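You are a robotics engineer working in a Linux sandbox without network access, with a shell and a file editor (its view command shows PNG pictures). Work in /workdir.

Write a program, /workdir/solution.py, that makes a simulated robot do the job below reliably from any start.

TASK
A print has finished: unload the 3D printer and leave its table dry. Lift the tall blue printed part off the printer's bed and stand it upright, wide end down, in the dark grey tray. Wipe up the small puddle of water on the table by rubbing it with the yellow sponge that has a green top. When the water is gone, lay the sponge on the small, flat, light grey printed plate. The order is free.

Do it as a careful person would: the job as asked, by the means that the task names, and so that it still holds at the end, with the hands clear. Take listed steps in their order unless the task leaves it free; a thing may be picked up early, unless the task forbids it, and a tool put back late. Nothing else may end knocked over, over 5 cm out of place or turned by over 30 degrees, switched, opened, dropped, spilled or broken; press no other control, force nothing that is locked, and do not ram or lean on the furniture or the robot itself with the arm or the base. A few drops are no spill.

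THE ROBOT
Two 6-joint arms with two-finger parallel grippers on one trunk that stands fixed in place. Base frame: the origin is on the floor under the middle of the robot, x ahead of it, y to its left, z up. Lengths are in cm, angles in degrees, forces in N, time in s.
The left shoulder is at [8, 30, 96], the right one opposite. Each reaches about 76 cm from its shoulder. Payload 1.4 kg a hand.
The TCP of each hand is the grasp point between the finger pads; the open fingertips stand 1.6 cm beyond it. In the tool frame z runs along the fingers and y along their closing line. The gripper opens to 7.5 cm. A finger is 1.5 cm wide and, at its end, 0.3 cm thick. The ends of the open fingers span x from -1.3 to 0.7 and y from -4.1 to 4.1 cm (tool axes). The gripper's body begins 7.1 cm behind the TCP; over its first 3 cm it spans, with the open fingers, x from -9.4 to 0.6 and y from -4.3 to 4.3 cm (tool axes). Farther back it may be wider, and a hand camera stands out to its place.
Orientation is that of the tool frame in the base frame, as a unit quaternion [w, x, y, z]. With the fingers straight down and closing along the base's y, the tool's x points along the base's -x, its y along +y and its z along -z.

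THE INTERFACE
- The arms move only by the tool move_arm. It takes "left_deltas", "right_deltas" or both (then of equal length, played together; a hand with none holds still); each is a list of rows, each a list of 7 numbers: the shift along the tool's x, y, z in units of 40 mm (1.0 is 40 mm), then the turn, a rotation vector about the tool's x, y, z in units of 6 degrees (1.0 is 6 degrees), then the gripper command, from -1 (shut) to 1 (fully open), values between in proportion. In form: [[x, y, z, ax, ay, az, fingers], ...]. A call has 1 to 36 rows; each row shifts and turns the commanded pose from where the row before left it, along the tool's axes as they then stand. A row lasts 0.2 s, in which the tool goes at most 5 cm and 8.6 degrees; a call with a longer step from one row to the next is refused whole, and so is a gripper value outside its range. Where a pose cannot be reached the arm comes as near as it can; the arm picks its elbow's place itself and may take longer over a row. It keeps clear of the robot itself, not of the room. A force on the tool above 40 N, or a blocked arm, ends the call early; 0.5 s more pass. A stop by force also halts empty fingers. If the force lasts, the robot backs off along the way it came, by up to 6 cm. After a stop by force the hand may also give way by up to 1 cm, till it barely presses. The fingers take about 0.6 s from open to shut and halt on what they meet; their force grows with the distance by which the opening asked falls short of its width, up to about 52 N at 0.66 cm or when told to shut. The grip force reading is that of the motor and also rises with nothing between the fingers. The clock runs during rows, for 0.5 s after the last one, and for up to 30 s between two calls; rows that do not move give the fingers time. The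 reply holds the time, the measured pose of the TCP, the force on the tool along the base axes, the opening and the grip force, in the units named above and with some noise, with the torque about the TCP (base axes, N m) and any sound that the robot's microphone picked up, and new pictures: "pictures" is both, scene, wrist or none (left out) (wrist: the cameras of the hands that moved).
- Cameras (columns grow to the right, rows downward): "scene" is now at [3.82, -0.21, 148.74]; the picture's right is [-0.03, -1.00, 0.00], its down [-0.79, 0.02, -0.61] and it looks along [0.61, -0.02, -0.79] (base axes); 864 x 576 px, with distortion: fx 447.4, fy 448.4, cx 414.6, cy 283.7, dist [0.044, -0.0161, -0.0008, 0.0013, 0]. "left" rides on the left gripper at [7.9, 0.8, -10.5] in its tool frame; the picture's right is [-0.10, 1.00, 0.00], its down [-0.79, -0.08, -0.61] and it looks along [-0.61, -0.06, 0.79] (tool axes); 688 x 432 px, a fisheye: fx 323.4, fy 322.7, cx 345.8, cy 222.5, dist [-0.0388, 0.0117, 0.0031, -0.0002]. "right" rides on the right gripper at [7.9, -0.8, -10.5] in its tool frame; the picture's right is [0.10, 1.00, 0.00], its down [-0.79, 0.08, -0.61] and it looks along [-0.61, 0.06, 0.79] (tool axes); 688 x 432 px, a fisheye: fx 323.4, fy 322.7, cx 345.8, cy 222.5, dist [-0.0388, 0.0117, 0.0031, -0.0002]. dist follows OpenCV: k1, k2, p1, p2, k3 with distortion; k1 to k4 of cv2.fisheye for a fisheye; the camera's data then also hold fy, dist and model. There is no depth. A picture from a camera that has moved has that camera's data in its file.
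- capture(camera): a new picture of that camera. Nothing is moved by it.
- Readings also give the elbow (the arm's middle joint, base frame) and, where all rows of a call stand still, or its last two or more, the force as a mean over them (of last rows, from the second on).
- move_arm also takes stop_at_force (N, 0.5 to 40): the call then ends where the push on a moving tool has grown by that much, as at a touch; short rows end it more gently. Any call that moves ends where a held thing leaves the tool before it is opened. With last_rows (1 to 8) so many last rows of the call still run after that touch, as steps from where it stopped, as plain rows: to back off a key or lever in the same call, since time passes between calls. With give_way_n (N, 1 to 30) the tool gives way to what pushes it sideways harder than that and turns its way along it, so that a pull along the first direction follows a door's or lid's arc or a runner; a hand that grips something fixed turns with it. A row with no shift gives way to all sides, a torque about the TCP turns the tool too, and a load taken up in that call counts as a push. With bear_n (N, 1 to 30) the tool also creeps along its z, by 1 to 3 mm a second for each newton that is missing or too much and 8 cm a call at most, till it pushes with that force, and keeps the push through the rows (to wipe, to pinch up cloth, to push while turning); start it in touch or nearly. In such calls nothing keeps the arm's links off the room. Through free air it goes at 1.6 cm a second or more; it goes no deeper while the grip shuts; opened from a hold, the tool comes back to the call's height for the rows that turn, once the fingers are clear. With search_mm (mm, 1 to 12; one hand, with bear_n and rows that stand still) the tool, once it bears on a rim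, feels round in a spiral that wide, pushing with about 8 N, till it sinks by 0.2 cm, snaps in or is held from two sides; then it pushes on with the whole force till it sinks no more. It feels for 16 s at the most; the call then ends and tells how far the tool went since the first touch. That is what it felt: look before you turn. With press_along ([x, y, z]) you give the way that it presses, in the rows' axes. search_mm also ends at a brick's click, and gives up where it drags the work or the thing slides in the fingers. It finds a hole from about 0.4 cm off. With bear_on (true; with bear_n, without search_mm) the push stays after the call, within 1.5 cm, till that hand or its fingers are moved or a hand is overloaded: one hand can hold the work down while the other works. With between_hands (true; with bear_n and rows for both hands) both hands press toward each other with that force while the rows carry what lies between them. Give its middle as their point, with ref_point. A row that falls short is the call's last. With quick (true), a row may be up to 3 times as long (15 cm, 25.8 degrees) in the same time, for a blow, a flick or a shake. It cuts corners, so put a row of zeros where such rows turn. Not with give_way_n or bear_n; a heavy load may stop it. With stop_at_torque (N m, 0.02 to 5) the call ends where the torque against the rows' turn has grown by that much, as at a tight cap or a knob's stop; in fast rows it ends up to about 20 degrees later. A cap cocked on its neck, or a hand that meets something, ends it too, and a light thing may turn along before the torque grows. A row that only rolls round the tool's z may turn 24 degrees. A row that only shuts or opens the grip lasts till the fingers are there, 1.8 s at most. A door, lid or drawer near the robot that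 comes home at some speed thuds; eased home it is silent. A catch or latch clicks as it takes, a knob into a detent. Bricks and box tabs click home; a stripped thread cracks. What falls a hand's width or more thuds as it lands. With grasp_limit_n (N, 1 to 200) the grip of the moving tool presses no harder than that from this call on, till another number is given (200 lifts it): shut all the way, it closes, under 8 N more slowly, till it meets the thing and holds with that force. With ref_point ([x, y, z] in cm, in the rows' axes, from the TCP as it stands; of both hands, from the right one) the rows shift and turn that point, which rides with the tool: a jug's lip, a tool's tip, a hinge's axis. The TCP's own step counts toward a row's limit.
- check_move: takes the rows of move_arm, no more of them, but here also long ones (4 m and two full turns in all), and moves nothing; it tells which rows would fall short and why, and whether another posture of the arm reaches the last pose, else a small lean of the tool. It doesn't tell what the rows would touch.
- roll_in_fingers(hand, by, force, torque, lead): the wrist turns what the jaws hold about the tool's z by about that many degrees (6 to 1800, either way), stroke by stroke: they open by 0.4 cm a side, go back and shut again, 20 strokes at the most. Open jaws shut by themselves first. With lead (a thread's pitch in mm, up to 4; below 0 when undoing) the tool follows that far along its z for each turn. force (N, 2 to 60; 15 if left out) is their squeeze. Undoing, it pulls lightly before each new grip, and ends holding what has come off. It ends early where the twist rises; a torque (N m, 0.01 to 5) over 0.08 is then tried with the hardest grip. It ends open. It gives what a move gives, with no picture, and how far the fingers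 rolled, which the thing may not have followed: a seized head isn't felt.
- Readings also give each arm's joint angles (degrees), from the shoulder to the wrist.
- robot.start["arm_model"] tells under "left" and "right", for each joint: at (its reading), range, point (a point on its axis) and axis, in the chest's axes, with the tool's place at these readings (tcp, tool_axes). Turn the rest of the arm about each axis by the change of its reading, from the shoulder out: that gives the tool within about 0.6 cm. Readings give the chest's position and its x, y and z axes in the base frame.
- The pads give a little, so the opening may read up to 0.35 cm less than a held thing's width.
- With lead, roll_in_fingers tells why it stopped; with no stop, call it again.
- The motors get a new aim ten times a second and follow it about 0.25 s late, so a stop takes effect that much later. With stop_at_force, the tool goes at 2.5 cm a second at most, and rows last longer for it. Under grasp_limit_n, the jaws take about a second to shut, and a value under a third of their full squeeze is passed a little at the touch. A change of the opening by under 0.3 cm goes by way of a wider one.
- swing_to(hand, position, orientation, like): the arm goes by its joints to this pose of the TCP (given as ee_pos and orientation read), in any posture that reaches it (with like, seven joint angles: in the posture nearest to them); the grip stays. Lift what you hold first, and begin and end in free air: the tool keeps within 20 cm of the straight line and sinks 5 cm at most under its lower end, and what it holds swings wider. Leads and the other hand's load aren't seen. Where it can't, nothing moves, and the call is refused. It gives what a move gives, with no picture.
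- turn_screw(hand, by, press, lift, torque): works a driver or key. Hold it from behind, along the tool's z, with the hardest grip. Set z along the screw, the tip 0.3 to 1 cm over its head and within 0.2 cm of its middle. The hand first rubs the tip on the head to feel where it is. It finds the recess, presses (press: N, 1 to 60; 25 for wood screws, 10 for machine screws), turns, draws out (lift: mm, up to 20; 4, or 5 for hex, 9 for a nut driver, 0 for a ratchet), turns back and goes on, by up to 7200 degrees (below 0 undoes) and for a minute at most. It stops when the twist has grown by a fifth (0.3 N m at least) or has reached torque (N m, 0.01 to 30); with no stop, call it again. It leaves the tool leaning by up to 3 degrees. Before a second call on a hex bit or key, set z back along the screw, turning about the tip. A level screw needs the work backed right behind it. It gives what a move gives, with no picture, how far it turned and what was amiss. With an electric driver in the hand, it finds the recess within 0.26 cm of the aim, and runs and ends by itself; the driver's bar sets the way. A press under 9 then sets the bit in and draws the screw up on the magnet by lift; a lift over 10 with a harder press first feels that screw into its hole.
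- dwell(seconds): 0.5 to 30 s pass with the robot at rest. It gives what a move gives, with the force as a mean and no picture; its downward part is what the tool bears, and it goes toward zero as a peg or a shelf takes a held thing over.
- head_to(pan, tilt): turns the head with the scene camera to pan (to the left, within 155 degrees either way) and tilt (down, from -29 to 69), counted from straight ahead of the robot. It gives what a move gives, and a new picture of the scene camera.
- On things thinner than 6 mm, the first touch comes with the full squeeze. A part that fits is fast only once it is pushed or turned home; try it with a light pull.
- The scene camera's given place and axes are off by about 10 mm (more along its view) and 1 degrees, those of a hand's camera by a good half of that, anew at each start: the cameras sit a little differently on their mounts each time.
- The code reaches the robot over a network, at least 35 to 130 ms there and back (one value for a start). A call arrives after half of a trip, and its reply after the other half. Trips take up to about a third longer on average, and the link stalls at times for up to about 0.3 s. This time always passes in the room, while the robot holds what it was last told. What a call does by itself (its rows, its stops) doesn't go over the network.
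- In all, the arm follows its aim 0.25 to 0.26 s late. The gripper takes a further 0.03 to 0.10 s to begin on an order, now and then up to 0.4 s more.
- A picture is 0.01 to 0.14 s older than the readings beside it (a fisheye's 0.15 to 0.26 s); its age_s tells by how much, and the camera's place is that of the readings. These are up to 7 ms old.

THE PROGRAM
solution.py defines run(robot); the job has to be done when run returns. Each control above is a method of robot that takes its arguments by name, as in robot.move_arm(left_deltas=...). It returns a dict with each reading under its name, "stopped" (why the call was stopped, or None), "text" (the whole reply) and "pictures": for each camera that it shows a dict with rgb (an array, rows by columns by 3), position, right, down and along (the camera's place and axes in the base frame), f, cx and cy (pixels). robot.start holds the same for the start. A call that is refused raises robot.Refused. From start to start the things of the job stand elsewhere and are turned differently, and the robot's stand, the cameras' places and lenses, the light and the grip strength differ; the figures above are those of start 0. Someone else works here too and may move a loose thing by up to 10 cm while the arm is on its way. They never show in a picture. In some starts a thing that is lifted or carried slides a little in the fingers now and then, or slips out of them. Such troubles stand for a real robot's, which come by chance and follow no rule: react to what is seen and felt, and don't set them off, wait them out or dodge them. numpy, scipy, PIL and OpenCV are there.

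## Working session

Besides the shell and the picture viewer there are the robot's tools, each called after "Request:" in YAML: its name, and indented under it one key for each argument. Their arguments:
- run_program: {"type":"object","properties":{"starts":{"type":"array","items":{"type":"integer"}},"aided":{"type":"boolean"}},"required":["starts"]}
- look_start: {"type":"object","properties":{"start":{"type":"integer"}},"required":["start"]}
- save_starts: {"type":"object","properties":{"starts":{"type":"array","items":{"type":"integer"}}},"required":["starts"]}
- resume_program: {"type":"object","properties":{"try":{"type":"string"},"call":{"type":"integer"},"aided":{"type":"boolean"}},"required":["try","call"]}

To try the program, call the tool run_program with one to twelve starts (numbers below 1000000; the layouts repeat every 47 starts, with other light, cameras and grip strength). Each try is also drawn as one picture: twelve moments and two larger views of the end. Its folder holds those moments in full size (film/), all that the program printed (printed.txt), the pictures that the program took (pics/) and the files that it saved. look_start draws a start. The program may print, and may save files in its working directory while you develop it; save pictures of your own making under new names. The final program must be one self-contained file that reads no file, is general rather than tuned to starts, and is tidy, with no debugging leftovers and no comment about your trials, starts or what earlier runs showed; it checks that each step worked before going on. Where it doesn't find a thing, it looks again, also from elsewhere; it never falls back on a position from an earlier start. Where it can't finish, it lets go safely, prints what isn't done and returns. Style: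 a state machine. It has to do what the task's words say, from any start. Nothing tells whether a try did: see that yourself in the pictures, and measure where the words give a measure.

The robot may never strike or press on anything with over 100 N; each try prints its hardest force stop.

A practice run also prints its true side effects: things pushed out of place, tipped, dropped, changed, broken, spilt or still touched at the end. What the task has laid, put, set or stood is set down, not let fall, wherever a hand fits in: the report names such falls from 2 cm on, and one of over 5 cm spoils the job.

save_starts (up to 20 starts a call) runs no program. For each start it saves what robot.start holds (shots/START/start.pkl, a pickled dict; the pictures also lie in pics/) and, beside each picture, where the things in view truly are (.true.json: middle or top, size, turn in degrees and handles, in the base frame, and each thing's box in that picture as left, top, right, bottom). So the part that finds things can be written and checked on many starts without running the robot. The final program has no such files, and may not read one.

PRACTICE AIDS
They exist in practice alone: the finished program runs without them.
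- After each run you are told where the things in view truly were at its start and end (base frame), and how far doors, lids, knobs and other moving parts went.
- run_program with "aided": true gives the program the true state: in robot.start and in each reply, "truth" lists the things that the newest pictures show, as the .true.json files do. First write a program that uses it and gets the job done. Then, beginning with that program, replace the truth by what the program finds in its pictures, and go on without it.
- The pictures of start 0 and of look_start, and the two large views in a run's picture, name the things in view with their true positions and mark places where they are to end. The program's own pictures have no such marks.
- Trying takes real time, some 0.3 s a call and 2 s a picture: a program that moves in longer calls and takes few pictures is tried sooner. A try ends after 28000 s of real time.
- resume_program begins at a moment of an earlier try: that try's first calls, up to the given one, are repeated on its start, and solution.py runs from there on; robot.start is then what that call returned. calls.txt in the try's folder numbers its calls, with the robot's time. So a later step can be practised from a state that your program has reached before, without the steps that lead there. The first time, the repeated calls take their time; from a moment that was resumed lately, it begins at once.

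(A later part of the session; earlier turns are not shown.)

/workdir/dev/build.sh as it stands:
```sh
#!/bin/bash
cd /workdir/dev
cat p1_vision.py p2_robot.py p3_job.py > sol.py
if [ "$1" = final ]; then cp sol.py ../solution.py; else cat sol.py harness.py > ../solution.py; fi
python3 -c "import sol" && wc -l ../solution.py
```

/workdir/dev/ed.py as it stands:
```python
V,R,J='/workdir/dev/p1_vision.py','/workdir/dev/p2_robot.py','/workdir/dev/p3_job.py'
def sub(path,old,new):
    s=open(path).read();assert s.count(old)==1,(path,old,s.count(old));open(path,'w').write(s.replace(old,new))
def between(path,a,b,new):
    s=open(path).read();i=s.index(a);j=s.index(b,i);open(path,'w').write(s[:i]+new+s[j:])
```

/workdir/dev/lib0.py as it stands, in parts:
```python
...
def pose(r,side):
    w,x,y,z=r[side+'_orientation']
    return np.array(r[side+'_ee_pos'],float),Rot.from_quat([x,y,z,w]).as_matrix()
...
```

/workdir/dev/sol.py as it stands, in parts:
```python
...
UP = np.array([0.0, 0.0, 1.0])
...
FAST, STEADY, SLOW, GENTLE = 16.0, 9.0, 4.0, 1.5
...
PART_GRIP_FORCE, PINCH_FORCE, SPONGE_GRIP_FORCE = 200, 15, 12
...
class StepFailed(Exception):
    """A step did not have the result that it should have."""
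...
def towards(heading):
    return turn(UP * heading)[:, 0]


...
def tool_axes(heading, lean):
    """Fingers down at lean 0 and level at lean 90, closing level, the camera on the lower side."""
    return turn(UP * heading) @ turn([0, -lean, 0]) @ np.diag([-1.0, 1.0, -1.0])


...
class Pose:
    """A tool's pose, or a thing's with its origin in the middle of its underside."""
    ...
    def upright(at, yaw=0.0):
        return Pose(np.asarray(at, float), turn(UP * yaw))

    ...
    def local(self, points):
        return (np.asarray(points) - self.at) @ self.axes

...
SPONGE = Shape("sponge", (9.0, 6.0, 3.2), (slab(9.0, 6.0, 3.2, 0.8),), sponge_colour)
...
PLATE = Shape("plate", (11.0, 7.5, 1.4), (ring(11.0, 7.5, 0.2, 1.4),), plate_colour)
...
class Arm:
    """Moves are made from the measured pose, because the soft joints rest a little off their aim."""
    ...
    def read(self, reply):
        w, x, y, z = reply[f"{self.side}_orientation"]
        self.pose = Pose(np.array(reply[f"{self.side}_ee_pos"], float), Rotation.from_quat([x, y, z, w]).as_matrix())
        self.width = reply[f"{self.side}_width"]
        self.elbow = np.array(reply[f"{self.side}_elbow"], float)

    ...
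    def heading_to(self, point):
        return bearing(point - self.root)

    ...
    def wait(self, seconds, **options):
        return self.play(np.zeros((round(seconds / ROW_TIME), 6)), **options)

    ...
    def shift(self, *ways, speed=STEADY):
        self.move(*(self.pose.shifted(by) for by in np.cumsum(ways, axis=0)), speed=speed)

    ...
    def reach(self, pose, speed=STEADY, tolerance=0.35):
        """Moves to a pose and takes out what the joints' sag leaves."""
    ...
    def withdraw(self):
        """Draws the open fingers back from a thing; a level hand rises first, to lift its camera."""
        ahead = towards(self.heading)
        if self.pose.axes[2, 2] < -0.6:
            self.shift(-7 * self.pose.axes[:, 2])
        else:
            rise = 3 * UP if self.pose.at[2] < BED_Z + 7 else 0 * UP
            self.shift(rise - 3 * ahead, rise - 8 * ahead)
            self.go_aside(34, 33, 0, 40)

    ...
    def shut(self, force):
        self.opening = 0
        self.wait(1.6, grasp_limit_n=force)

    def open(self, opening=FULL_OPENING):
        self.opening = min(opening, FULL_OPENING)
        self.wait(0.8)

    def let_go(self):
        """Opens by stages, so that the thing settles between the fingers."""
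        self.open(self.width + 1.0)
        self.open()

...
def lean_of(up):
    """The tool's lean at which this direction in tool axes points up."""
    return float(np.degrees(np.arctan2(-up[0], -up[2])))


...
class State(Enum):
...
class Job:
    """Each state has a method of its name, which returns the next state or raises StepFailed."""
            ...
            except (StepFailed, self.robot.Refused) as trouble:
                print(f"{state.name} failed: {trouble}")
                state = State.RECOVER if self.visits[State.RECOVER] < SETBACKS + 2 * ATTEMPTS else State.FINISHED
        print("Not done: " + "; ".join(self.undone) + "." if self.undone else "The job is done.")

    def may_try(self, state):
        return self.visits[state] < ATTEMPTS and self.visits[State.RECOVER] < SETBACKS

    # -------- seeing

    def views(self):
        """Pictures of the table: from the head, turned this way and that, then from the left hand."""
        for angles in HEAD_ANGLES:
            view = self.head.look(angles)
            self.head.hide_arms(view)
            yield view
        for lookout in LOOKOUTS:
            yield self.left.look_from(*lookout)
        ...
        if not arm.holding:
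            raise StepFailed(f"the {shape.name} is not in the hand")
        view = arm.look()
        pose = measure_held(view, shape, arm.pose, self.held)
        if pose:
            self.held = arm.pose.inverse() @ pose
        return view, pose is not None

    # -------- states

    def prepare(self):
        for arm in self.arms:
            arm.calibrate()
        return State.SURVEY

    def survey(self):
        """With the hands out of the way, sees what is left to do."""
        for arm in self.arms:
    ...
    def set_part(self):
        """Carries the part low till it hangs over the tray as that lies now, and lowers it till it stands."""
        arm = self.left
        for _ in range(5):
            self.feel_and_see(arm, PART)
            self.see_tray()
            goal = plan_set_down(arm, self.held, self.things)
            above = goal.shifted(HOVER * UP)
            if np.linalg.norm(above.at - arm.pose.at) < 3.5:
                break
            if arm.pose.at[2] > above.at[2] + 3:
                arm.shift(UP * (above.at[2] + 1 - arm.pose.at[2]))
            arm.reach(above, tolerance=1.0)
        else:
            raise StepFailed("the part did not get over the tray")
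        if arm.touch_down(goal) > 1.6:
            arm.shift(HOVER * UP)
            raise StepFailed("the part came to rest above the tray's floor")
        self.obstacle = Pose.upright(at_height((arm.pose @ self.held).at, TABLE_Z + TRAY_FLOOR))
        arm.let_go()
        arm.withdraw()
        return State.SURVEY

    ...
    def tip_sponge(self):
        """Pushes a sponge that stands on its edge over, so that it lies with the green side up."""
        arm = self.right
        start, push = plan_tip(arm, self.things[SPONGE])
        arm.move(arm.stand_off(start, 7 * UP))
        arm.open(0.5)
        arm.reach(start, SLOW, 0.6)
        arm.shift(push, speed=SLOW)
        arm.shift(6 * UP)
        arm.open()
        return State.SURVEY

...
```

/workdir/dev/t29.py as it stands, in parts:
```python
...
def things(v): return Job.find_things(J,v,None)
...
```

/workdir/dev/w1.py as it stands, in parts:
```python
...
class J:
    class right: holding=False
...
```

View /workdir/dev/z.jpg

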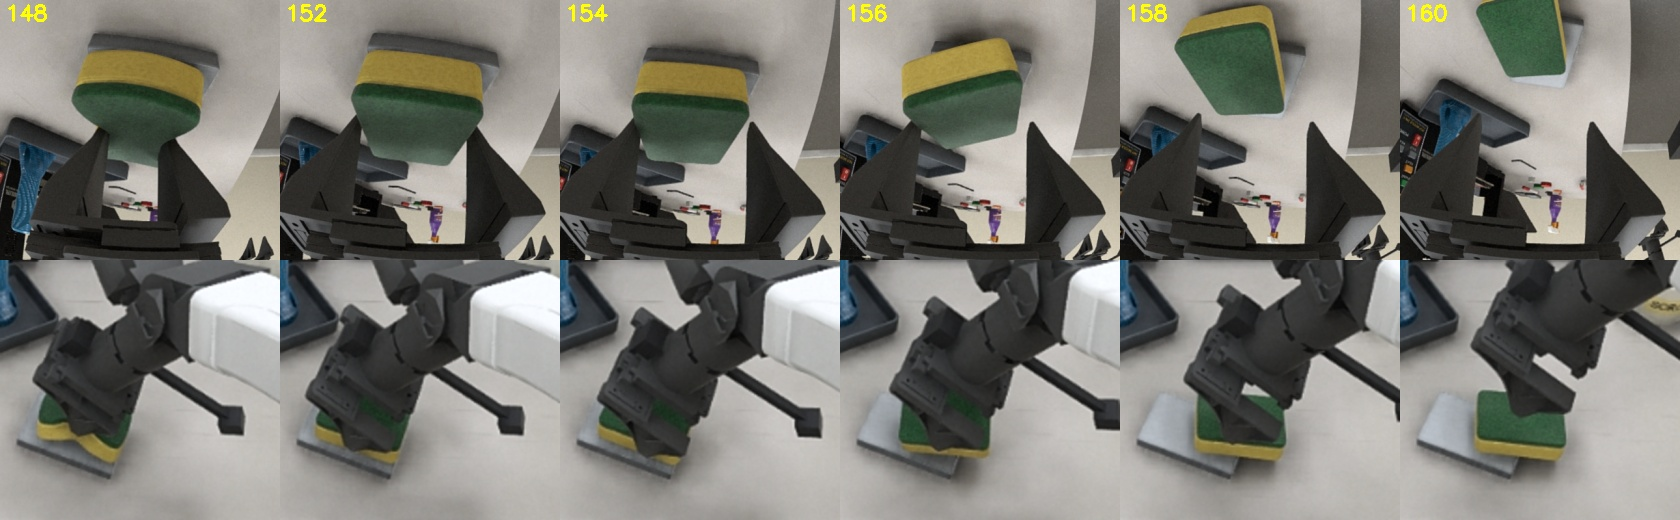

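```bash
cd /workdir/dev; cat > diag8.py <<'EOF'


def run(robot):
    np.set_printoptions(precision=2, suppress=True, linewidth=200)
    arm = Arm(robot, "right")
    def show(tag):
        r = arm.wait(0.2, pictures="both")
        t = [t for t in r.get('truth') or [] if t['name'] == 'sponge']
        print(tag, 'at', arm.pose.at, 'hd', round(arm.heading), 'lean', round(lean_of(arm.pose.axes[2]), 1), 'w', arm.width, 'gf', r['right_gripper_force'], [{k: v for k, v in x.items() if k in ('centre', 'yaw', 'tilt', 'size')} for x in t])
    show('start')
    arm.wait(3.0); show('later')
EOF
cat sol.py diag8.py > ../solution.py
```

```text
(no output)
```

Request:
resume_program:
  try: "042_start433156"
  call: 122
  aided: true

```text
start 433156: the program ran to its end; ended at 212 s after 3 calls; force stops 0; side effects: sponge is still touched; sponge doesn't lie flat; picture: runs/044_start433156/film.png
truly, at the start (base frame, cm): blue printed part middle [81.0, 23.9, 105.8], turned -90.0 degrees; finished parts tray middle [63.4, 1.9, 91.4], turned -63.0 degrees; sponge middle [39.9, -32.0, 91.6]; grey printed plate middle [45.4, -10.1, 90.7], turned -113.0 degrees; hex key middle [65.0, 34.0, 90.2], turned -78.0 degrees; pliers middle [47.2, 59.9, 90.8], turned -90.0 degrees
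truly, at the end (base frame, cm): blue printed part middle [65.5, -0.9, 97.3], turned -138.0 degrees; finished parts tray middle [63.2, 2.1, 91.4], turned -63.0 degrees; sponge middle [45.1, -12.7, 96.0]; grey printed plate middle [45.5, -10.1, 90.7], turned -113.0 degrees; pliers middle [47.2, 59.9, 90.8], turned -90.0 degrees; home key middle [75.4, -4.3, 99.9], slid to -0.0 (shut 0.0, open 0.3); feed key middle [75.4, -4.3, 103.0], slid to -0.0 (shut 0.0, open 0.3); stop key middle [75.4, -4.3, 106.1], slid to -0.0 (shut 0.0, open 0.3); printer power switch middle [75.2, -0.7, 96.7], turned to 14.0 degrees (shut -14.0, open 14.0); bed key middle [75.4, -0.7, 99.9], slid to -0.0 (shut 0.0, open 0.3); heat key middle [75.4, -0.7, 103.0], slid to -0.0 (shut 0.0, open 0.3); print key middle [75.4, -0.7, 106.1], slid to -0.0 (shut 0.0, open 0.3); bench scale tare button middle [79.9, -25.5, 91.9], slid to -0.0 (shut 0.0, open 0.2)
truly, parts that move: home key slides from 0 (shut) to 3 (open) mm: -0 at the start, -0 to -0 on the way, -0 at the end; printer power switch turns from -14 (shut) to 14 (open) degrees: 14 at the start, 14 to 14 on the way, 14 at the end; feed key slides from 0 (shut) to 3 (open) mm: -0 at the start, -0 to -0 on the way, -0 at the end; bed key slides from 0 (shut) to 3 (open) mm: -0 at the start, -0 to -0 on the way, -0 at the end; stop key slides from 0 (shut) to 3 (open) mm: -0 at the start, -0 to -0 on the way, -0 at the end; heat key slides from 0 (shut) to 3 (open) mm: -0 at the start, -0 to -0 on the way, -0 at the end; print key slides from 0 (shut) to 3 (open) mm: -0 at the start, -0 to -0 on the way, -0 at the end; bench scale tare button slides from 0 (shut) to 2 (open) mm: -0 at the start, -0 to -0 on the way, -0 at the end
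start at [ 42.79 -14.76  99.43] hd 61 lean 31.5 w 7.47 gf 0.0 [{'centre': [45.2, -12.7, 95.9]}]
later at [ 42.8  -14.76  99.47] hd 61 lean 31.6 w 7.47 gf 0.0 [{'centre': [45.1, -12.7, 96.0]}]
```

```bash
cd /workdir; cp dev/final_v3.py solution.py; cd runs/044_start433156; python3 - <<'EOF'
import cv2,numpy as np,glob
R=sorted(glob.glob('pics/*right.png'))[-2:];S=sorted(glob.glob('pics/*scene.png'))[-2:]
ims=[]
for r,s in zip(R,S):
    a=cv2.imread(r);b=cv2.resize(cv2.imread(s)[230:390,420:600],(486,432),interpolation=cv2.INTER_CUBIC)
    ims.append(np.hstack([a,b]))
cv2.imwrite('/workdir/dev/z.jpg',np.vstack(ims))
EOF
```

```text
(no output)
```

View /workdir/dev/z.jpg

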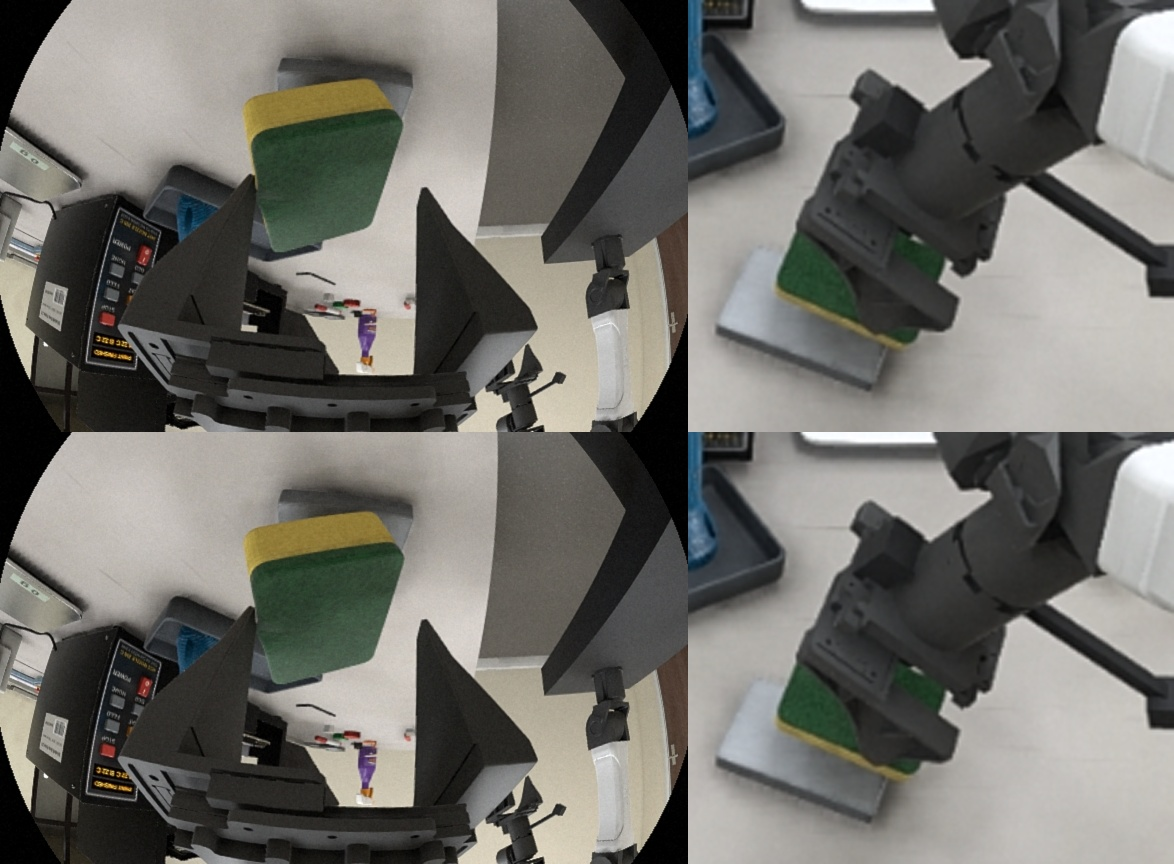

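```bash
cd /workdir/dev; cat > diag_head.py <<'EOF'


def _setup(robot):
    np.set_printoptions(precision=2, suppress=True, linewidth=200)
    arm = Arm(robot, "right")
    def show(tag):
        r = arm.wait(0.2, pictures="wrist")
        t = [t for t in r.get('truth') or [] if t['name'] == 'sponge']
        hand = Pose.upright(arm.pose.at, arm.heading)
        print(tag, 'at', arm.pose.at, 'hd', round(arm.heading), 'w', arm.width, [(x['centre'], 'rel', hand.local(np.array(x['centre']))) for x in t])
    return arm, show
EOF
cat > diag9.py <<'EOF'


def run(robot):
    arm, show = _setup(robot)
    show('open')
    side = towards(arm.heading - 90)
    for k in range(3):
        arm.shift(0.5 * side, speed=SLOW); show('aside')
    arm.shift(-0.8 * side, speed=SLOW); show('centre')
    arm.shift(-7 * arm.pose.axes[:, 2]); show('back')
EOF
cat sol.py diag_head.py diag9.py > ../solution.py
```

```text
(no output)
```

Request:
resume_program:
  try: "042_start433156"
  call: 121
  aided: true

```text
start 433156: the program ran to its end; ended at 215 s after 11 calls; force stops 0; side effects: sponge is still touched; sponge doesn't lie flat; picture: runs/045_start433156/film.png
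truly, at the start (base frame, cm): blue printed part middle [81.0, 23.9, 105.8], turned -90.0 degrees; finished parts tray middle [63.4, 1.9, 91.4], turned -63.0 degrees; sponge middle [39.9, -32.0, 91.6]; grey printed plate middle [45.4, -10.1, 90.7], turned -113.0 degrees; hex key middle [65.0, 34.0, 90.2], turned -78.0 degrees; pliers middle [47.2, 59.9, 90.8], turned -90.0 degrees
truly, at the end (base frame, cm): blue printed part middle [65.5, -0.9, 97.3], turned -138.0 degrees; finished parts tray middle [63.2, 2.1, 91.4], turned -63.0 degrees; sponge middle [45.7, -13.5, 94.9]; grey printed plate middle [45.5, -10.1, 90.7], turned -113.0 degrees; pliers middle [47.2, 59.9, 90.8], turned -90.0 degrees; home key middle [75.4, -4.3, 99.9], slid to -0.0 (shut 0.0, open 0.3); feed key middle [75.4, -4.3, 103.0], slid to -0.0 (shut 0.0, open 0.3); stop key middle [75.4, -4.3, 106.1], slid to -0.0 (shut 0.0, open 0.3); printer power switch middle [75.2, -0.7, 96.7], turned to 14.0 degrees (shut -14.0, open 14.0); bed key middle [75.4, -0.7, 99.9], slid to -0.0 (shut 0.0, open 0.3); heat key middle [75.4, -0.7, 103.0], slid to -0.0 (shut 0.0, open 0.3); print key middle [75.4, -0.7, 106.1], slid to -0.0 (shut 0.0, open 0.3); bench scale tare button middle [79.9, -25.5, 91.9], slid to -0.0 (shut 0.0, open 0.2)
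truly, parts that move: home key slides from 0 (shut) to 3 (open) mm: -0 at the start, -0 to -0 on the way, -0 at the end; printer power switch turns from -14 (shut) to 14 (open) degrees: 14 at the start, 14 to 14 on the way, 14 at the end; feed key slides from 0 (shut) to 3 (open) mm: -0 at the start, -0 to -0 on the way, -0 at the end; bed key slides from 0 (shut) to 3 (open) mm: -0 at the start, -0 to -0 on the way, -0 at the end; stop key slides from 0 (shut) to 3 (open) mm: -0 at the start, -0 to -0 on the way, -0 at the end; heat key slides from 0 (shut) to 3 (open) mm: -0 at the start, -0 to -0 on the way, -0 at the end; print key slides from 0 (shut) to 3 (open) mm: -0 at the start, -0 to -0 on the way, -0 at the end; bench scale tare button slides from 0 (shut) to 2 (open) mm: -0 at the start, -0 to -0 on the way, -0 at the end
open at [ 44.85 -11.27  94.76] hd 62 w 7.47 [([45.5, -11.0, 93.0], 'rel', array([ 0.55, -0.44, -1.76]))]
aside at [ 44.93 -11.65  94.35] hd 62 w 7.47 [([45.5, -11.0, 93.0], 'rel', array([ 0.84, -0.19, -1.35]))]
aside at [ 45.46 -11.86  94.42] hd 61 w 7.47 [([45.7, -11.1, 93.0], 'rel', array([ 0.78,  0.15, -1.42]))]
aside at [ 45.87 -12.02  94.36] hd 62 w 7.47 [([46.1, -11.3, 93.0], 'rel', array([ 0.74,  0.14, -1.36]))]
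centre at [ 45.38 -11.74  93.98] hd 62 w 7.47 [([46.1, -11.3, 93.0], 'rel', array([ 0.73, -0.43, -0.98]))]
back at [ 43.33 -15.07  99.47] hd 61 w 7.47 [([45.7, -13.5, 94.9], 'rel', array([ 2.51, -1.33, -4.57]))]
```

```bash
cd /workdir/dev; cat > diag9.py <<'EOF'


def run(robot):
    arm, show = _setup(robot)
    home = arm.pose
    def hangs():
        r = arm.wait(0.2, pictures="wrist")
        t = [t for t in r['truth'] if t['name'] == 'sponge'][0]
        return t['centre'][2] > 93.6
    ahead = towards(arm.heading)
    def up():
        arm.shift(5 * UP)
    def regrip():
        arm.shut(SPONGE_GRIP_FORCE); show(' shut'); arm.open(); show(' opened'); arm.shift(-7 * arm.pose.axes[:, 2])
    def forward():
        arm.shift(3 * ahead + 5 * UP)
    for f in (up, regrip, forward):
        f(); show(f.__name__)
        if not hangs():
            break
        arm.reach(home, SLOW, 0.4); show(' down')
EOF
cat sol.py diag_head.py diag9.py > ../solution.py
```

```text
(no output)
```

Request:
resume_program:
  try: "042_start433156"
  call: 121
  aided: true

```text
start 433156: the program ran to its end; ended at 208 s after 3 calls; force stops 0; side effects: none; picture: runs/046_start433156/film.png
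truly, at the start (base frame, cm): blue printed part middle [81.0, 23.9, 105.8], turned -90.0 degrees; finished parts tray middle [63.4, 1.9, 91.4], turned -63.0 degrees; sponge middle [39.9, -32.0, 91.6]; grey printed plate middle [45.4, -10.1, 90.7], turned -113.0 degrees; hex key middle [65.0, 34.0, 90.2], turned -78.0 degrees; pliers middle [47.2, 59.9, 90.8], turned -90.0 degrees
truly, at the end (base frame, cm): blue printed part middle [65.5, -0.9, 97.3], turned -138.0 degrees; finished parts tray middle [63.2, 2.1, 91.4], turned -63.0 degrees; sponge middle [45.5, -11.0, 93.0]; grey printed plate middle [45.5, -10.1, 90.7], turned -113.0 degrees; pliers middle [47.2, 59.9, 90.8], turned -90.0 degrees; home key middle [75.4, -4.3, 99.9], slid to -0.0 (shut 0.0, open 0.3); feed key middle [75.4, -4.3, 103.0], slid to -0.0 (shut 0.0, open 0.3); stop key middle [75.4, -4.3, 106.1], slid to -0.0 (shut 0.0, open 0.3); printer power switch middle [75.2, -0.7, 96.7], turned to 14.0 degrees (shut -14.0, open 14.0); bed key middle [75.4, -0.7, 99.9], slid to -0.0 (shut 0.0, open 0.3); heat key middle [75.4, -0.7, 103.0], slid to -0.0 (shut 0.0, open 0.3); print key middle [75.4, -0.7, 106.1], slid to -0.0 (shut 0.0, open 0.3); bench scale middle [88.5, -20.0, 90.9], turned -90.0 degrees
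truly, parts that move: home key slides from 0 (shut) to 3 (open) mm: -0 at the start, -0 to -0 on the way, -0 at the end; printer power switch turns from -14 (shut) to 14 (open) degrees: 14 at the start, 14 to 14 on the way, 14 at the end; feed key slides from 0 (shut) to 3 (open) mm: -0 at the start, -0 to -0 on the way, -0 at the end; bed key slides from 0 (shut) to 3 (open) mm: -0 at the start, -0 to -0 on the way, -0 at the end; stop key slides from 0 (shut) to 3 (open) mm: -0 at the start, -0 to -0 on the way, -0 at the end; heat key slides from 0 (shut) to 3 (open) mm: -0 at the start, -0 to -0 on the way, -0 at the end; print key slides from 0 (shut) to 3 (open) mm: -0 at the start, -0 to -0 on the way, -0 at the end
up at [ 44.71 -11.37  99.21] hd 62 w 7.47 [([45.5, -11.0, 93.0], 'rel', array([ 0.7 , -0.52, -6.21]))]
```

```bash
cd /workdir/dev; cat > diag9.py <<'EOF'


def run(robot):
    arm, show = _setup(robot)
    home = Pose(np.array([44.88, -11.21, 94.79]), tool_axes(62, 33))
    def hangs():
        r = arm.wait(0.2, pictures="wrist")
        t = [t for t in r['truth'] if t['name'] == 'sponge'][0]
        return t['centre'][2] > 93.6
    ahead = towards(arm.heading)
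    def up():
        arm.shift(5 * UP)
    def regrip():
        arm.shut(SPONGE_GRIP_FORCE); show(' shut'); arm.let_go(); show(' opened'); arm.shift(5 * UP)
    def forward():
        arm.shift(3 * ahead + 5 * UP)
    show('hanging')
    arm.shift(3 * towards(arm.heading + 90), speed=SLOW); show('aside')
    for f in (up, regrip, forward):
        arm.reach(home, SLOW, 0.4); show(' down')
        f(); show(f.__name__)
        if not hangs():
            break
EOF
cat sol.py diag_head.py diag9.py > ../solution.py
```

```text
(no output)
```

Request:
resume_program:
  try: "042_start433156"
  call: 122
  aided: true

```text
start 433156: the program ran to its end; ended at 217 s after 9 calls; force stops 0; side effects: none; picture: runs/047_start433156/film.png
truly, at the start (base frame, cm): blue printed part middle [81.0, 23.9, 105.8], turned -90.0 degrees; finished parts tray middle [63.4, 1.9, 91.4], turned -63.0 degrees; sponge middle [39.9, -32.0, 91.6]; grey printed plate middle [45.4, -10.1, 90.7], turned -113.0 degrees; hex key middle [65.0, 34.0, 90.2], turned -78.0 degrees; pliers middle [47.2, 59.9, 90.8], turned -90.0 degrees
truly, at the end (base frame, cm): blue printed part middle [65.5, -0.9, 97.3], turned -138.0 degrees; finished parts tray middle [63.2, 2.1, 91.4], turned -63.0 degrees; sponge middle [46.3, -9.7, 93.0]; grey printed plate middle [45.5, -10.1, 90.7], turned -113.0 degrees; pliers middle [47.2, 59.9, 90.8], turned -90.0 degrees; home key middle [75.4, -4.3, 99.9], slid to -0.0 (shut 0.0, open 0.3); feed key middle [75.4, -4.3, 103.0], slid to -0.0 (shut 0.0, open 0.3); stop key middle [75.4, -4.3, 106.1], slid to -0.0 (shut 0.0, open 0.3); printer power switch middle [75.2, -0.7, 96.7], turned to 14.0 degrees (shut -14.0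, open 14.0); bed key middle [75.4, -0.7, 99.9], slid to -0.0 (shut 0.0, open 0.3); heat key middle [75.4, -0.7, 103.0], slid to -0.0 (shut 0.0, open 0.3); print key middle [75.4, -0.7, 106.1], slid to -0.0 (shut 0.0, open 0.3); bench scale middle [88.5, -20.0, 90.9], turned -90.0 degrees
truly, parts that move: home key slides from 0 (shut) to 3 (open) mm: -0 at the start, -0 to -0 on the way, -0 at the end; printer power switch turns from -14 (shut) to 14 (open) degrees: 14 at the start, 14 to 14 on the way, 14 at the end; feed key slides from 0 (shut) to 3 (open) mm: -0 at the start, -0 to -0 on the way, -0 at the end; bed key slides from 0 (shut) to 3 (open) mm: -0 at the start, -0 to -0 on the way, -0 at the end; stop key slides from 0 (shut) to 3 (open) mm: -0 at the start, -0 to -0 on the way, -0 at the end; heat key slides from 0 (shut) to 3 (open) mm: -0 at the start, -0 to -0 on the way, -0 at the end; print key slides from 0 (shut) to 3 (open) mm: -0 at the start, -0 to -0 on the way, -0 at the end; bench scale tare button slides from 0 (shut) to 2 (open) mm: -0 at the start, -0 to -0 on the way, -0 at the end
hanging at [ 42.79 -14.76  99.43] hd 61 w 7.47 [([45.2, -12.7, 95.9], 'rel', array([ 2.96, -1.13, -3.53]))]
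aside at [ 40.21 -13.41  99.83] hd 62 w 7.47 [([42.7, -11.6, 96.4], 'rel', array([ 2.77, -1.35, -3.43]))]
 down at [ 44.99 -11.2   94.73] hd 62 w 7.47 [([46.3, -9.7, 93.0], 'rel', array([ 1.94, -0.45, -1.73]))]
up at [ 45.22 -11.15  99.59] hd 62 w 7.47 [([46.3, -9.7, 93.0], 'rel', array([ 1.79, -0.27, -6.59]))]
```

```bash
cd /workdir; cp dev/final_v3.py solution.py; cd runs/047_start433156; python3 - <<'EOF'
import cv2,numpy as np,glob
R=sorted(glob.glob('pics/*right.png'));R=[r for r in R if int(r[5:8])>140]
ims=[]
for r in R:
    im=cv2.resize(cv2.imread(r)[0:400,130:560],(280,260),interpolation=cv2.INTER_AREA);cv2.putText(im,r[5:8],(5,20),0,.7,(0,255,255),2);ims.append(im)
while len(ims)%5: ims.append(ims[0]*0)
cv2.imwrite('/workdir/dev/z.jpg',np.vstack([np.hstack(ims[i:i+5]) for i in range(0,len(ims),5)]))
EOF
```

```text
(no output)
```

View /workdir/dev/z.jpg

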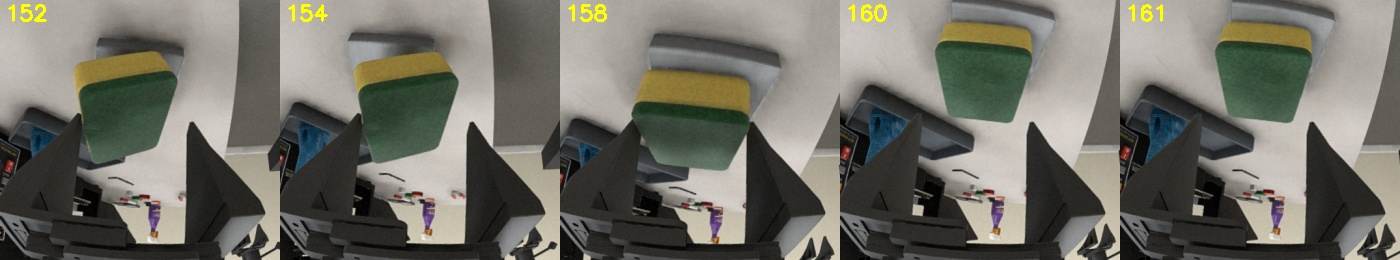

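```bash
cd /workdir/dev; python3 - <<'EOF'
from ed import *
sub(R,'''        """Draws the open fingers back from a thing; a level hand rises first, to lift its camera."""
        ahead = towards(self.heading)
        if self.pose.axes[2, 2] < -0.6:
            self.shift(-7 * self.pose.axes[:, 2])
''','''        """Takes the open fingers off a thing: straight up if they point down, else back, lifting a low camera."""
        ahead = towards(self.heading)
        if self.pose.axes[2, 2] < -0.6:
            self.shift(5 * UP)
''')
sub(J,'''    # -------- states
''','''    def sponge_follows(self):
        """Whether the sponge keeps its place in the right hand's picture while the hand draws back."""
        arm = self.right
        before = SPONGE.colour(arm.look()) > 0.5
        arm.shift(-4 * towards(arm.heading_to(arm.pose.at)), speed=SLOW)
        after = SPONGE.colour(arm.look()) > 0.5
        return (before & after).sum() > max(0.65 * (before | after).sum(), 4000)

    def leave(self, arm):
        """Takes a hand away from what it has let go. A sponge that has caught on a finger is lowered again."""
        place = arm.pose
        for _ in range(3):
            arm.withdraw()
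            if arm is self.left or not self.sponge_follows():
                return
            print("The sponge has caught on a finger.")
            arm.reach(place, SLOW, 0.4)
        raise StepFailed("the sponge does not come off the finger")

    # -------- states
''')
sub(J,"""        arm.let_go()
        arm.withdraw()
        return State.SURVEY

    def see_tray""","""        arm.let_go()
        self.leave(arm)
        return State.SURVEY

    def see_tray""")
sub(J,"""        arm.shift(6 * UP)
        arm.open()
""","""        self.leave(arm)
        arm.open()
""")
s=open(J).read();i=s.index("    # -------- states\n");s=s[:i]+s[i:].replace("arm.withdraw()","self.leave(arm)");open(J,'w').write(s)
sub(J,"    # -------- seeing\n","    # -------- seeing and checking\n")
EOF
grep -n "leave(arm)\|withdraw()" p3_job.py; ./build.sh final
cat > diag9.py <<'EOF'


def run(robot):
    job = Job(robot)
    arm, show = _setup(robot); arm = job.right
    col = SPONGE.colour
    masks = []
    look = Arm.look
    def spy(self):
        v = look(self); masks.append(col(v) > 0.5)
        if len(masks) % 2 == 0:
            a, b = masks[-2:]; print('overlap', (a & b).sum(), (a | b).sum(), round((a & b).sum() / (a | b).sum(), 2), arm.pose.at)
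        return v
    Arm.look = spy
    withdraw = Arm.withdraw
    def old(self):
        Arm.withdraw = withdraw
        self.shift(-7 * self.pose.axes[:, 2])
    Arm.withdraw = old
    job.leave(arm)
    Arm.look = look
    job.puddle = np.array([58., -20., 90.])
    job.things[PLATE] = Pose.upright([45.5, -10.1, 90], -113)
    print(job.survey(), job.undone)
EOF
cat sol.py diag_head.py diag9.py > ../solution.py
```

```text
312:            arm.withdraw()
466:        self.leave(arm)
494:        self.leave(arm)
575:        self.leave(arm)
592:                self.leave(arm)
605:        self.leave(arm)
1500 ../solution.py
```

Request:
resume_program:
  try: "042_start433156"
  call: 121

```text
start 433156: the program ran to its end; ended at 216 s after 7 calls; force stops 0; side effects: sponge doesn't lie flat; picture: runs/048_start433156/film.png
truly, at the start (base frame, cm): blue printed part middle [81.0, 23.9, 105.8], turned -90.0 degrees; finished parts tray middle [63.4, 1.9, 91.4], turned -63.0 degrees; sponge middle [39.9, -32.0, 91.6]; grey printed plate middle [45.4, -10.1, 90.7], turned -113.0 degrees; hex key middle [65.0, 34.0, 90.2], turned -78.0 degrees; pliers middle [47.2, 59.9, 90.8], turned -90.0 degrees
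truly, at the end (base frame, cm): blue printed part middle [65.5, -0.9, 97.3], turned -138.0 degrees; finished parts tray middle [63.2, 2.1, 91.4], turned -63.0 degrees; sponge middle [47.9, -14.9, 93.0]; grey printed plate middle [45.5, -10.1, 90.7], turned -113.0 degrees; pliers middle [47.2, 59.9, 90.8], turned -90.0 degrees
truly, parts that move: home key slides from 0 (shut) to 3 (open) mm: -0 at the start, -0 to -0 on the way, -0 at the end; printer power switch turns from -14 (shut) to 14 (open) degrees: 14 at the start, 14 to 14 on the way, 14 at the end; feed key slides from 0 (shut) to 3 (open) mm: -0 at the start, -0 to -0 on the way, -0 at the end; bed key slides from 0 (shut) to 3 (open) mm: -0 at the start, -0 to -0 on the way, -0 at the end; stop key slides from 0 (shut) to 3 (open) mm: -0 at the start, -0 to -0 on the way, -0 at the end; heat key slides from 0 (shut) to 3 (open) mm: -0 at the start, -0 to -0 on the way, -0 at the end; print key slides from 0 (shut) to 3 (open) mm: -0 at the start, -0 to -0 on the way, -0 at the end; bench scale tare button slides from 0 (shut) to 2 (open) mm: -0 at the start, -0 to -0 on the way, -0 at the end
overlap 3332 24628 0.14 [ 39.16 -16.34  99.85]
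State.TIP_SPONGE ['the sponge does not lie on the plate']
```

```bash
cd /workdir/dev; cat > diag9.py <<'EOF'


def run(robot):
    job = Job(robot)
    arm, show = _setup(robot); arm = job.right
    masks = []
    look = Arm.look
    def spy(self):
        v = look(self); masks.append(SPONGE.colour(v) > 0.5)
        if len(masks) % 2 == 0:
            a, b = masks[-2:]; print('overlap', (a & b).sum(), (a | b).sum(), round((a & b).sum() / (a | b).sum(), 2), arm.pose.at)
        return v
    Arm.look = spy
    withdraw = Arm.withdraw
    real = arm.pose
    arm.pose = Pose(np.array([44.88, -11.21, 94.79]), tool_axes(62, 33))
    def done(self):
        Arm.withdraw = withdraw; self.pose = real
    Arm.withdraw = done
    job.leave(arm)
    Arm.look = look
    job.puddle = np.array([58., -20., 90.])
    job.things[PLATE] = Pose.upright([45.5, -10.1, 90], -113)
    print(job.survey(), job.undone)
EOF
cat sol.py diag_head.py diag9.py > ../solution.py; cd ../runs/048_start433156; python3 - <<'EOF'
import cv2,numpy as np,glob
R=sorted(glob.glob('pics/*right.png'))[-2:];S=sorted(glob.glob('pics/*scene.png'))[-1]
cv2.imwrite('/workdir/dev/z.jpg',np.hstack([cv2.imread(r)[:,130:560] for r in R]+[cv2.resize(cv2.imread(S)[250:390,430:590],(494,432),interpolation=cv2.INTER_CUBIC)]))
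EOF
```

```text
(no output)
```

Request:
resume_program:
  try: "042_start433156"
  call: 122

```text
start 433156: the program ran to its end; ended at 225 s after 12 calls; force stops 0; side effects: none; picture: runs/049_start433156/film.png
truly, at the start (base frame, cm): blue printed part middle [81.0, 23.9, 105.8], turned -90.0 degrees; finished parts tray middle [63.4, 1.9, 91.4], turned -63.0 degrees; sponge middle [39.9, -32.0, 91.6]; grey printed plate middle [45.4, -10.1, 90.7], turned -113.0 degrees; hex key middle [65.0, 34.0, 90.2], turned -78.0 degrees; pliers middle [47.2, 59.9, 90.8], turned -90.0 degrees
truly, at the end (base frame, cm): blue printed part middle [65.5, -0.9, 97.3], turned -138.0 degrees; finished parts tray middle [63.2, 2.1, 91.4], turned -63.0 degrees; sponge middle [46.2, -9.7, 93.0]; grey printed plate middle [45.5, -10.1, 90.7], turned -113.0 degrees; pliers middle [47.2, 59.9, 90.8], turned -90.0 degrees
truly, parts that move: home key slides from 0 (shut) to 3 (open) mm: -0 at the start, -0 to -0 on the way, -0 at the end; printer power switch turns from -14 (shut) to 14 (open) degrees: 14 at the start, 14 to 14 on the way, 14 at the end; feed key slides from 0 (shut) to 3 (open) mm: -0 at the start, -0 to -0 on the way, -0 at the end; bed key slides from 0 (shut) to 3 (open) mm: -0 at the start, -0 to -0 on the way, -0 at the end; stop key slides from 0 (shut) to 3 (open) mm: -0 at the start, -0 to -0 on the way, -0 at the end; heat key slides from 0 (shut) to 3 (open) mm: -0 at the start, -0 to -0 on the way, -0 at the end; print key slides from 0 (shut) to 3 (open) mm: -0 at the start, -0 to -0 on the way, -0 at the end; bench scale tare button slides from 0 (shut) to 2 (open) mm: -0 at the start, -0 to -0 on the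 way, -0 at the end
overlap 20479 25030 0.82 [ 39.11 -16.32  99.77]
The sponge has caught on a finger.
overlap 6931 31353 0.22 [ 41.63 -12.67  99.49]
State.FINISHED []
```

View /workdir/dev/z.jpg

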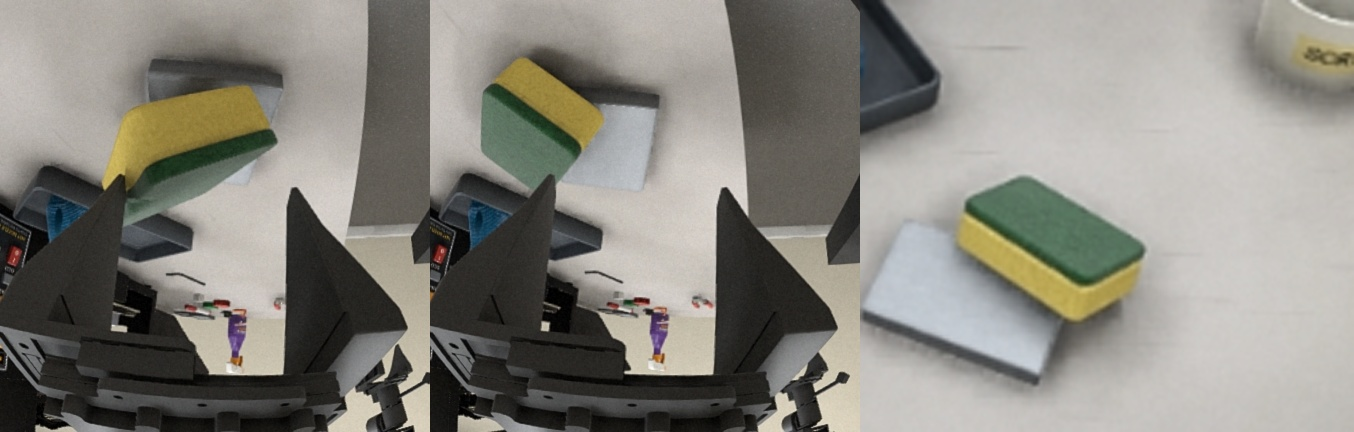

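```bash
cd /workdir/dev; python3 - <<'EOF'
from ed import *
sub(J,"max(0.65 * (before | after).sum(), 4000)","max(0.55 * (before | after).sum(), 4000)")
EOF
./build.sh; tail -3 ../runs/048_start433156/calls.txt; sed -n 70,130p harness.py
```

```text
1602 ../solution.py
126 210.8 s move_arm
127 215.1 s move_arm
128 216.2 s head_to
    Arm.let_go = lg_logged
    for st in State:
        if hasattr(Job, st.name.lower()):
            def mk(f, n):
                def h(self):
                    _STATE[0] = n; print('==', n)
                    out = f(self)
                    if n == 'PREPARE': print('    corr', [a.pose.axes.T @ a.look().given.axes @ a.camera_correction.at for a in self.arms] if 0 else [a.camera_correction.at for a in self.arms])
                    if n in ('SURVEY', 'CHECK_WATER'): print('    water', None if self.water is None else (self.water.mean(0), len(self.water) * CELL ** 2), self.undone if n == 'SURVEY' else '', 'headcorr', self.head.correction.at, rotvec(self.head.correction.axes))
                    if self.held is not None and n not in ('SURVEY', 'RECOVER'): print(f'    held at {self.held.at} lean {lean_of(self.held.axes[:, 2]):.1f}')
                    return out
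                return h
            setattr(Job, st.name.lower(), mk(getattr(Job, st.name.lower()), st.name))


_wrap()
_run = run


def run(robot):
    try:
        with open('trace.txt', 'w') as f, _cl.redirect_stdout(f):
            _run(_Proxy(robot))
    except Exception:
        _tb.print_exc(); print(_tb.format_exc())
    finally:
        _pickle.dump(_LOG, open('log.pkl', 'wb'))
        if _TRUTH:
            for a, b in (('blue printed part', 'finished parts tray'), ('sponge', 'grey printed plate')):
                if a in _TRUTH and b in _TRUTH:
                    print(a[:6], Pose.upright(_TRUTH[b]['centre'], _TRUTH[b]['yaw']).local(_TRUTH[a]['centre']).round(1), _TRUTH[a].get('tilt', ''), end='; ')
        lines = open('trace.txt').read().split('\n')
        print(' '.join(l[3:] if l.startswith('==') else '\n' + l + '\n' for l in lines if l and not l.startswith(' ')).replace('PREPARE SURVEY APPROACH_PART GRASP_PART LIFT_PART SET_PART SURVEY', 'part-ok').replace('GRASP_SPONGE CHECK_WATER WIPE CHECK_WATER LAY_SPONGE SURVEY', 'sponge-ok'))
```

Request:
resume_program:
  try: "048_start433156"
  call: 128

```text
start 433156: the program ran to its end; ended at 545 s after 139 calls; force stops 0; side effects: none; picture: runs/050_start433156/film.png
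truly, at the start (base frame, cm): blue printed part middle [81.0, 23.9, 105.8], turned -90.0 degrees; finished parts tray middle [63.4, 1.9, 91.4], turned -63.0 degrees; sponge middle [39.9, -32.0, 91.6]; grey printed plate middle [45.4, -10.1, 90.7], turned -113.0 degrees; hex key middle [65.0, 34.0, 90.2], turned -78.0 degrees; pliers middle [47.2, 59.9, 90.8], turned -90.0 degrees
truly, at the end (base frame, cm): blue printed part middle [65.5, -0.9, 97.3], turned -138.0 degrees; finished parts tray middle [63.2, 2.1, 91.4], turned -63.0 degrees; sponge middle [45.3, -11.1, 93.0]; grey printed plate middle [45.5, -9.9, 90.7], turned -115.0 degrees; pliers middle [47.2, 59.9, 90.8], turned -90.0 degrees
truly, parts that move: home key slides from 0 (shut) to 3 (open) mm: -0 at the start, -0 to -0 on the way, -0 at the end; printer power switch turns from -14 (shut) to 14 (open) degrees: 14 at the start, 14 to 14 on the way, 14 at the end; feed key slides from 0 (shut) to 3 (open) mm: -0 at the start, -0 to -0 on the way, -0 at the end; bed key slides from 0 (shut) to 3 (open) mm: -0 at the start, -0 to -0 on the way, -0 at the end; stop key slides from 0 (shut) to 3 (open) mm: -0 at the start, -0 to -0 on the way, -0 at the end; heat key slides from 0 (shut) to 3 (open) mm: -0 at the start, -0 to -0 on the way, -0 at the end; print key slides from 0 (shut) to 3 (open) mm: -0 at the start, -0 to -0 on the way, -0 at the end; bench scale tare button slides from 0 (shut) to 2 (open) mm: -0 at the start, -0 to -0 on the way, -0 at the end
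PREPARE SURVEY TIP_SPONGE SURVEY TIP_SPONGE SURVEY GRASP_SPONGE CHECK_WATER LAY_SPONGE SURVEY 
Not done: the water was not found.
```

```bash
cd /workdir/dev; ./build.sh final; cd ../runs/050_start433156; grep -v "^  #" trace.txt | cut -c1-170 | head -70
```

```text
1500 ../solution.py
== PREPARE
    corr [array([-0.17, -0.69, -0.04]), array([0.46, 0.21, 0.15])]
== SURVEY
    fit blue part head: mid [63.86 -0.56 96.9 ] yaw 0 tilt [-0. -0.] agr 0.89/1.00
    fit sponge head: mid [ 46.94 -14.5   91.6 ] yaw 41 tilt [0. 0.] agr 0.73/1.00
    fit sponge head: mid [ 45.88 -13.94  93.  ] yaw 49 tilt [59.1 67.9] agr 0.73/1.00
    fit tray head: NONE of 2
    fit tray head: mid [61.74  2.38 91.4 ] yaw 116 tilt [-0.  0.] agr 0.85/0.78
    fit plate head: mid [43.66 -9.43 90.7 ] yaw 66 tilt [-0.  0.] agr 0.86/0.77
    fit blue part head: mid [64.54 -0.34 96.9 ] yaw -0 tilt [ 0. -0.] agr 0.84/1.00
    fit sponge head: mid [ 47.68 -14.17  91.6 ] yaw 42 tilt [0. 0.] agr 0.71/1.00
    fit sponge head: mid [ 46.52 -13.73  93.  ] yaw 49 tilt [58.5 68.4] agr 0.71/1.00
    fit tray head: mid [62.41  2.6  91.4 ] yaw 116 tilt [-0.  0.] agr 0.86/0.79
    fit plate head: mid [44.28 -9.25 90.7 ] yaw 66 tilt [-0.  0.] agr 0.87/0.76
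    fit blue part head: mid [63.23 -0.93 96.9 ] yaw 0 tilt [ 0. -0.] agr 0.88/1.00
    fit sponge head: mid [ 46.4  -14.98  91.6 ] yaw 39 tilt [-0.  0.] agr 0.72/1.00
    fit sponge head: mid [ 45.29 -14.43  93.  ] yaw 47 tilt [60.9 66.3] agr 0.72/1.00
    fit tray head: NONE of 2
    fit tray head: mid [61.19  1.98 91.4 ] yaw -64 tilt [0. 0.] agr 0.85/0.78
    fit plate head: mid [43.13 -9.82 90.7 ] yaw 66 tilt [-0.  0.] agr 0.88/0.75
    fit blue part head: mid [63.89 -0.85 96.9 ] yaw -0 tilt [ 0. -0.] agr 0.90/1.00
    fit sponge head: mid [ 47.12 -14.88  91.6 ] yaw 40 tilt [0. 0.] agr 0.69/1.00
    fit sponge head: mid [ 45.95 -14.39  93.  ] yaw -132 tilt [-60.3 -66.8] agr 0.67/1.00
    fit tray head: NONE of 2
    fit tray head: mid [61.77  2.1  91.4 ] yaw 116 tilt [0. 0.] agr 0.85/0.78
    fit plate head: mid [43.65 -9.75 90.7 ] yaw 67 tilt [-0.  0.] agr 0.88/0.76
    fit blue part hand: mid [61.79  2.81 96.9 ] yaw -0 tilt [ 0. -0.] agr 0.84/1.00
    fit sponge hand: NONE of 2
    fit sponge hand: NONE of 0
    fit sponge hand: NONE of 4
    fit sponge hand: NONE of 0
    fit tray hand: NONE of 2
    fit tray hand: mid [59.74  4.76 91.4 ] yaw 124 tilt [-0.  0.] agr 0.69/0.80
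    fit plate hand: NONE of 2
    fit plate hand: NONE of 0
    fit blue part hand: mid [58.87  4.83 96.9 ] yaw 0 tilt [-0.  0.] agr 0.74/1.00
    fit sponge hand: NONE of 2
    fit sponge hand: NONE of 0
    fit sponge hand: NONE of 4
    fit sponge hand: NONE of 0
    fit tray hand: mid [58.16  6.36 91.4 ] yaw 116 tilt [-0.  0.] agr 0.63/0.76
    fit plate hand: NONE of 2
    fit plate hand: NONE of 0
    fit blue part hand: mid [61.89  2.63 96.9 ] yaw -0 tilt [-0.  0.] agr 0.77/1.00
    fit sponge hand: NONE of 2
    fit sponge hand: NONE of 0
    fit sponge hand: NONE of 4
    fit sponge hand: NONE of 0
    fit tray hand: mid [60.55  4.52 91.4 ] yaw 118 tilt [0. 0.] agr 0.68/0.77
    fit plate hand: NONE of 0
    fit plate hand: NONE of 0
    water None ['the water was not found', 'the sponge does not lie on the plate'] headcorr [0. 0. 0.] [0. 0. 0.]
== TIP_SPONGE
== SURVEY
    fit blue part head: mid [63.86 -0.56 96.9 ] yaw -0 tilt [ 0. -0.] agr 0.88/1.00
    fit sponge head: mid [ 46.98 -14.51  91.6 ] yaw 41 tilt [0. 0.] agr 0.73/1.00
    fit sponge head: mid [ 45.89 -13.97  93.  ] yaw 49 tilt [58.9 68. ] agr 0.73/1.00
    fit tray head: NONE of 2
    fit tray head: mid [61.75  2.39 91.4 ] yaw 116 tilt [-0.  0.] agr 0.85/0.78
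    fit plate head: mid [43.66 -9.43 90.7 ] yaw 66 tilt [-0.  0.] agr 0.86/0.77
    fit blue part head: mid [64.56 -0.36 96.9 ] yaw -0 tilt [ 0. -0.] agr 0.85/1.00
    fit sponge head: mid [ 47.69 -14.24  91.6 ] yaw 42 tilt [0. 0.] agr 0.72/1.00
    fit sponge head: mid [ 46.62 -13.67  93.  ] yaw 50 tilt [58.3 68.6] agr 0.70/1.00
    fit tray head: mid [62.42  2.6  91.4 ] yaw 116 tilt [-0.  0.] agr 0.86/0.79
    fit plate head: mid [44.26 -9.29 90.7 ] yaw 66 tilt [-0.  0.] agr 0.88/0.76
    fit blue part head: mid [63.23 -0.94 96.9 ] yaw 0 tilt [ 0. -0.] agr 0.88/1.00
    fit sponge head: mid [ 46.41 -14.99  91.6 ] yaw 39 tilt [-0.  0.] agr 0.72/1.00
    fit sponge head: mid [ 45.28 -14.46  93.  ] yaw -132 tilt [-60.7 -66.4] agr 0.73/1.00
    fit tray head: NONE of 2
    fit tray head: mid [61.19  1.98 91.4 ] yaw -64 tilt [0. 0.] agr 0.85/0.78
```

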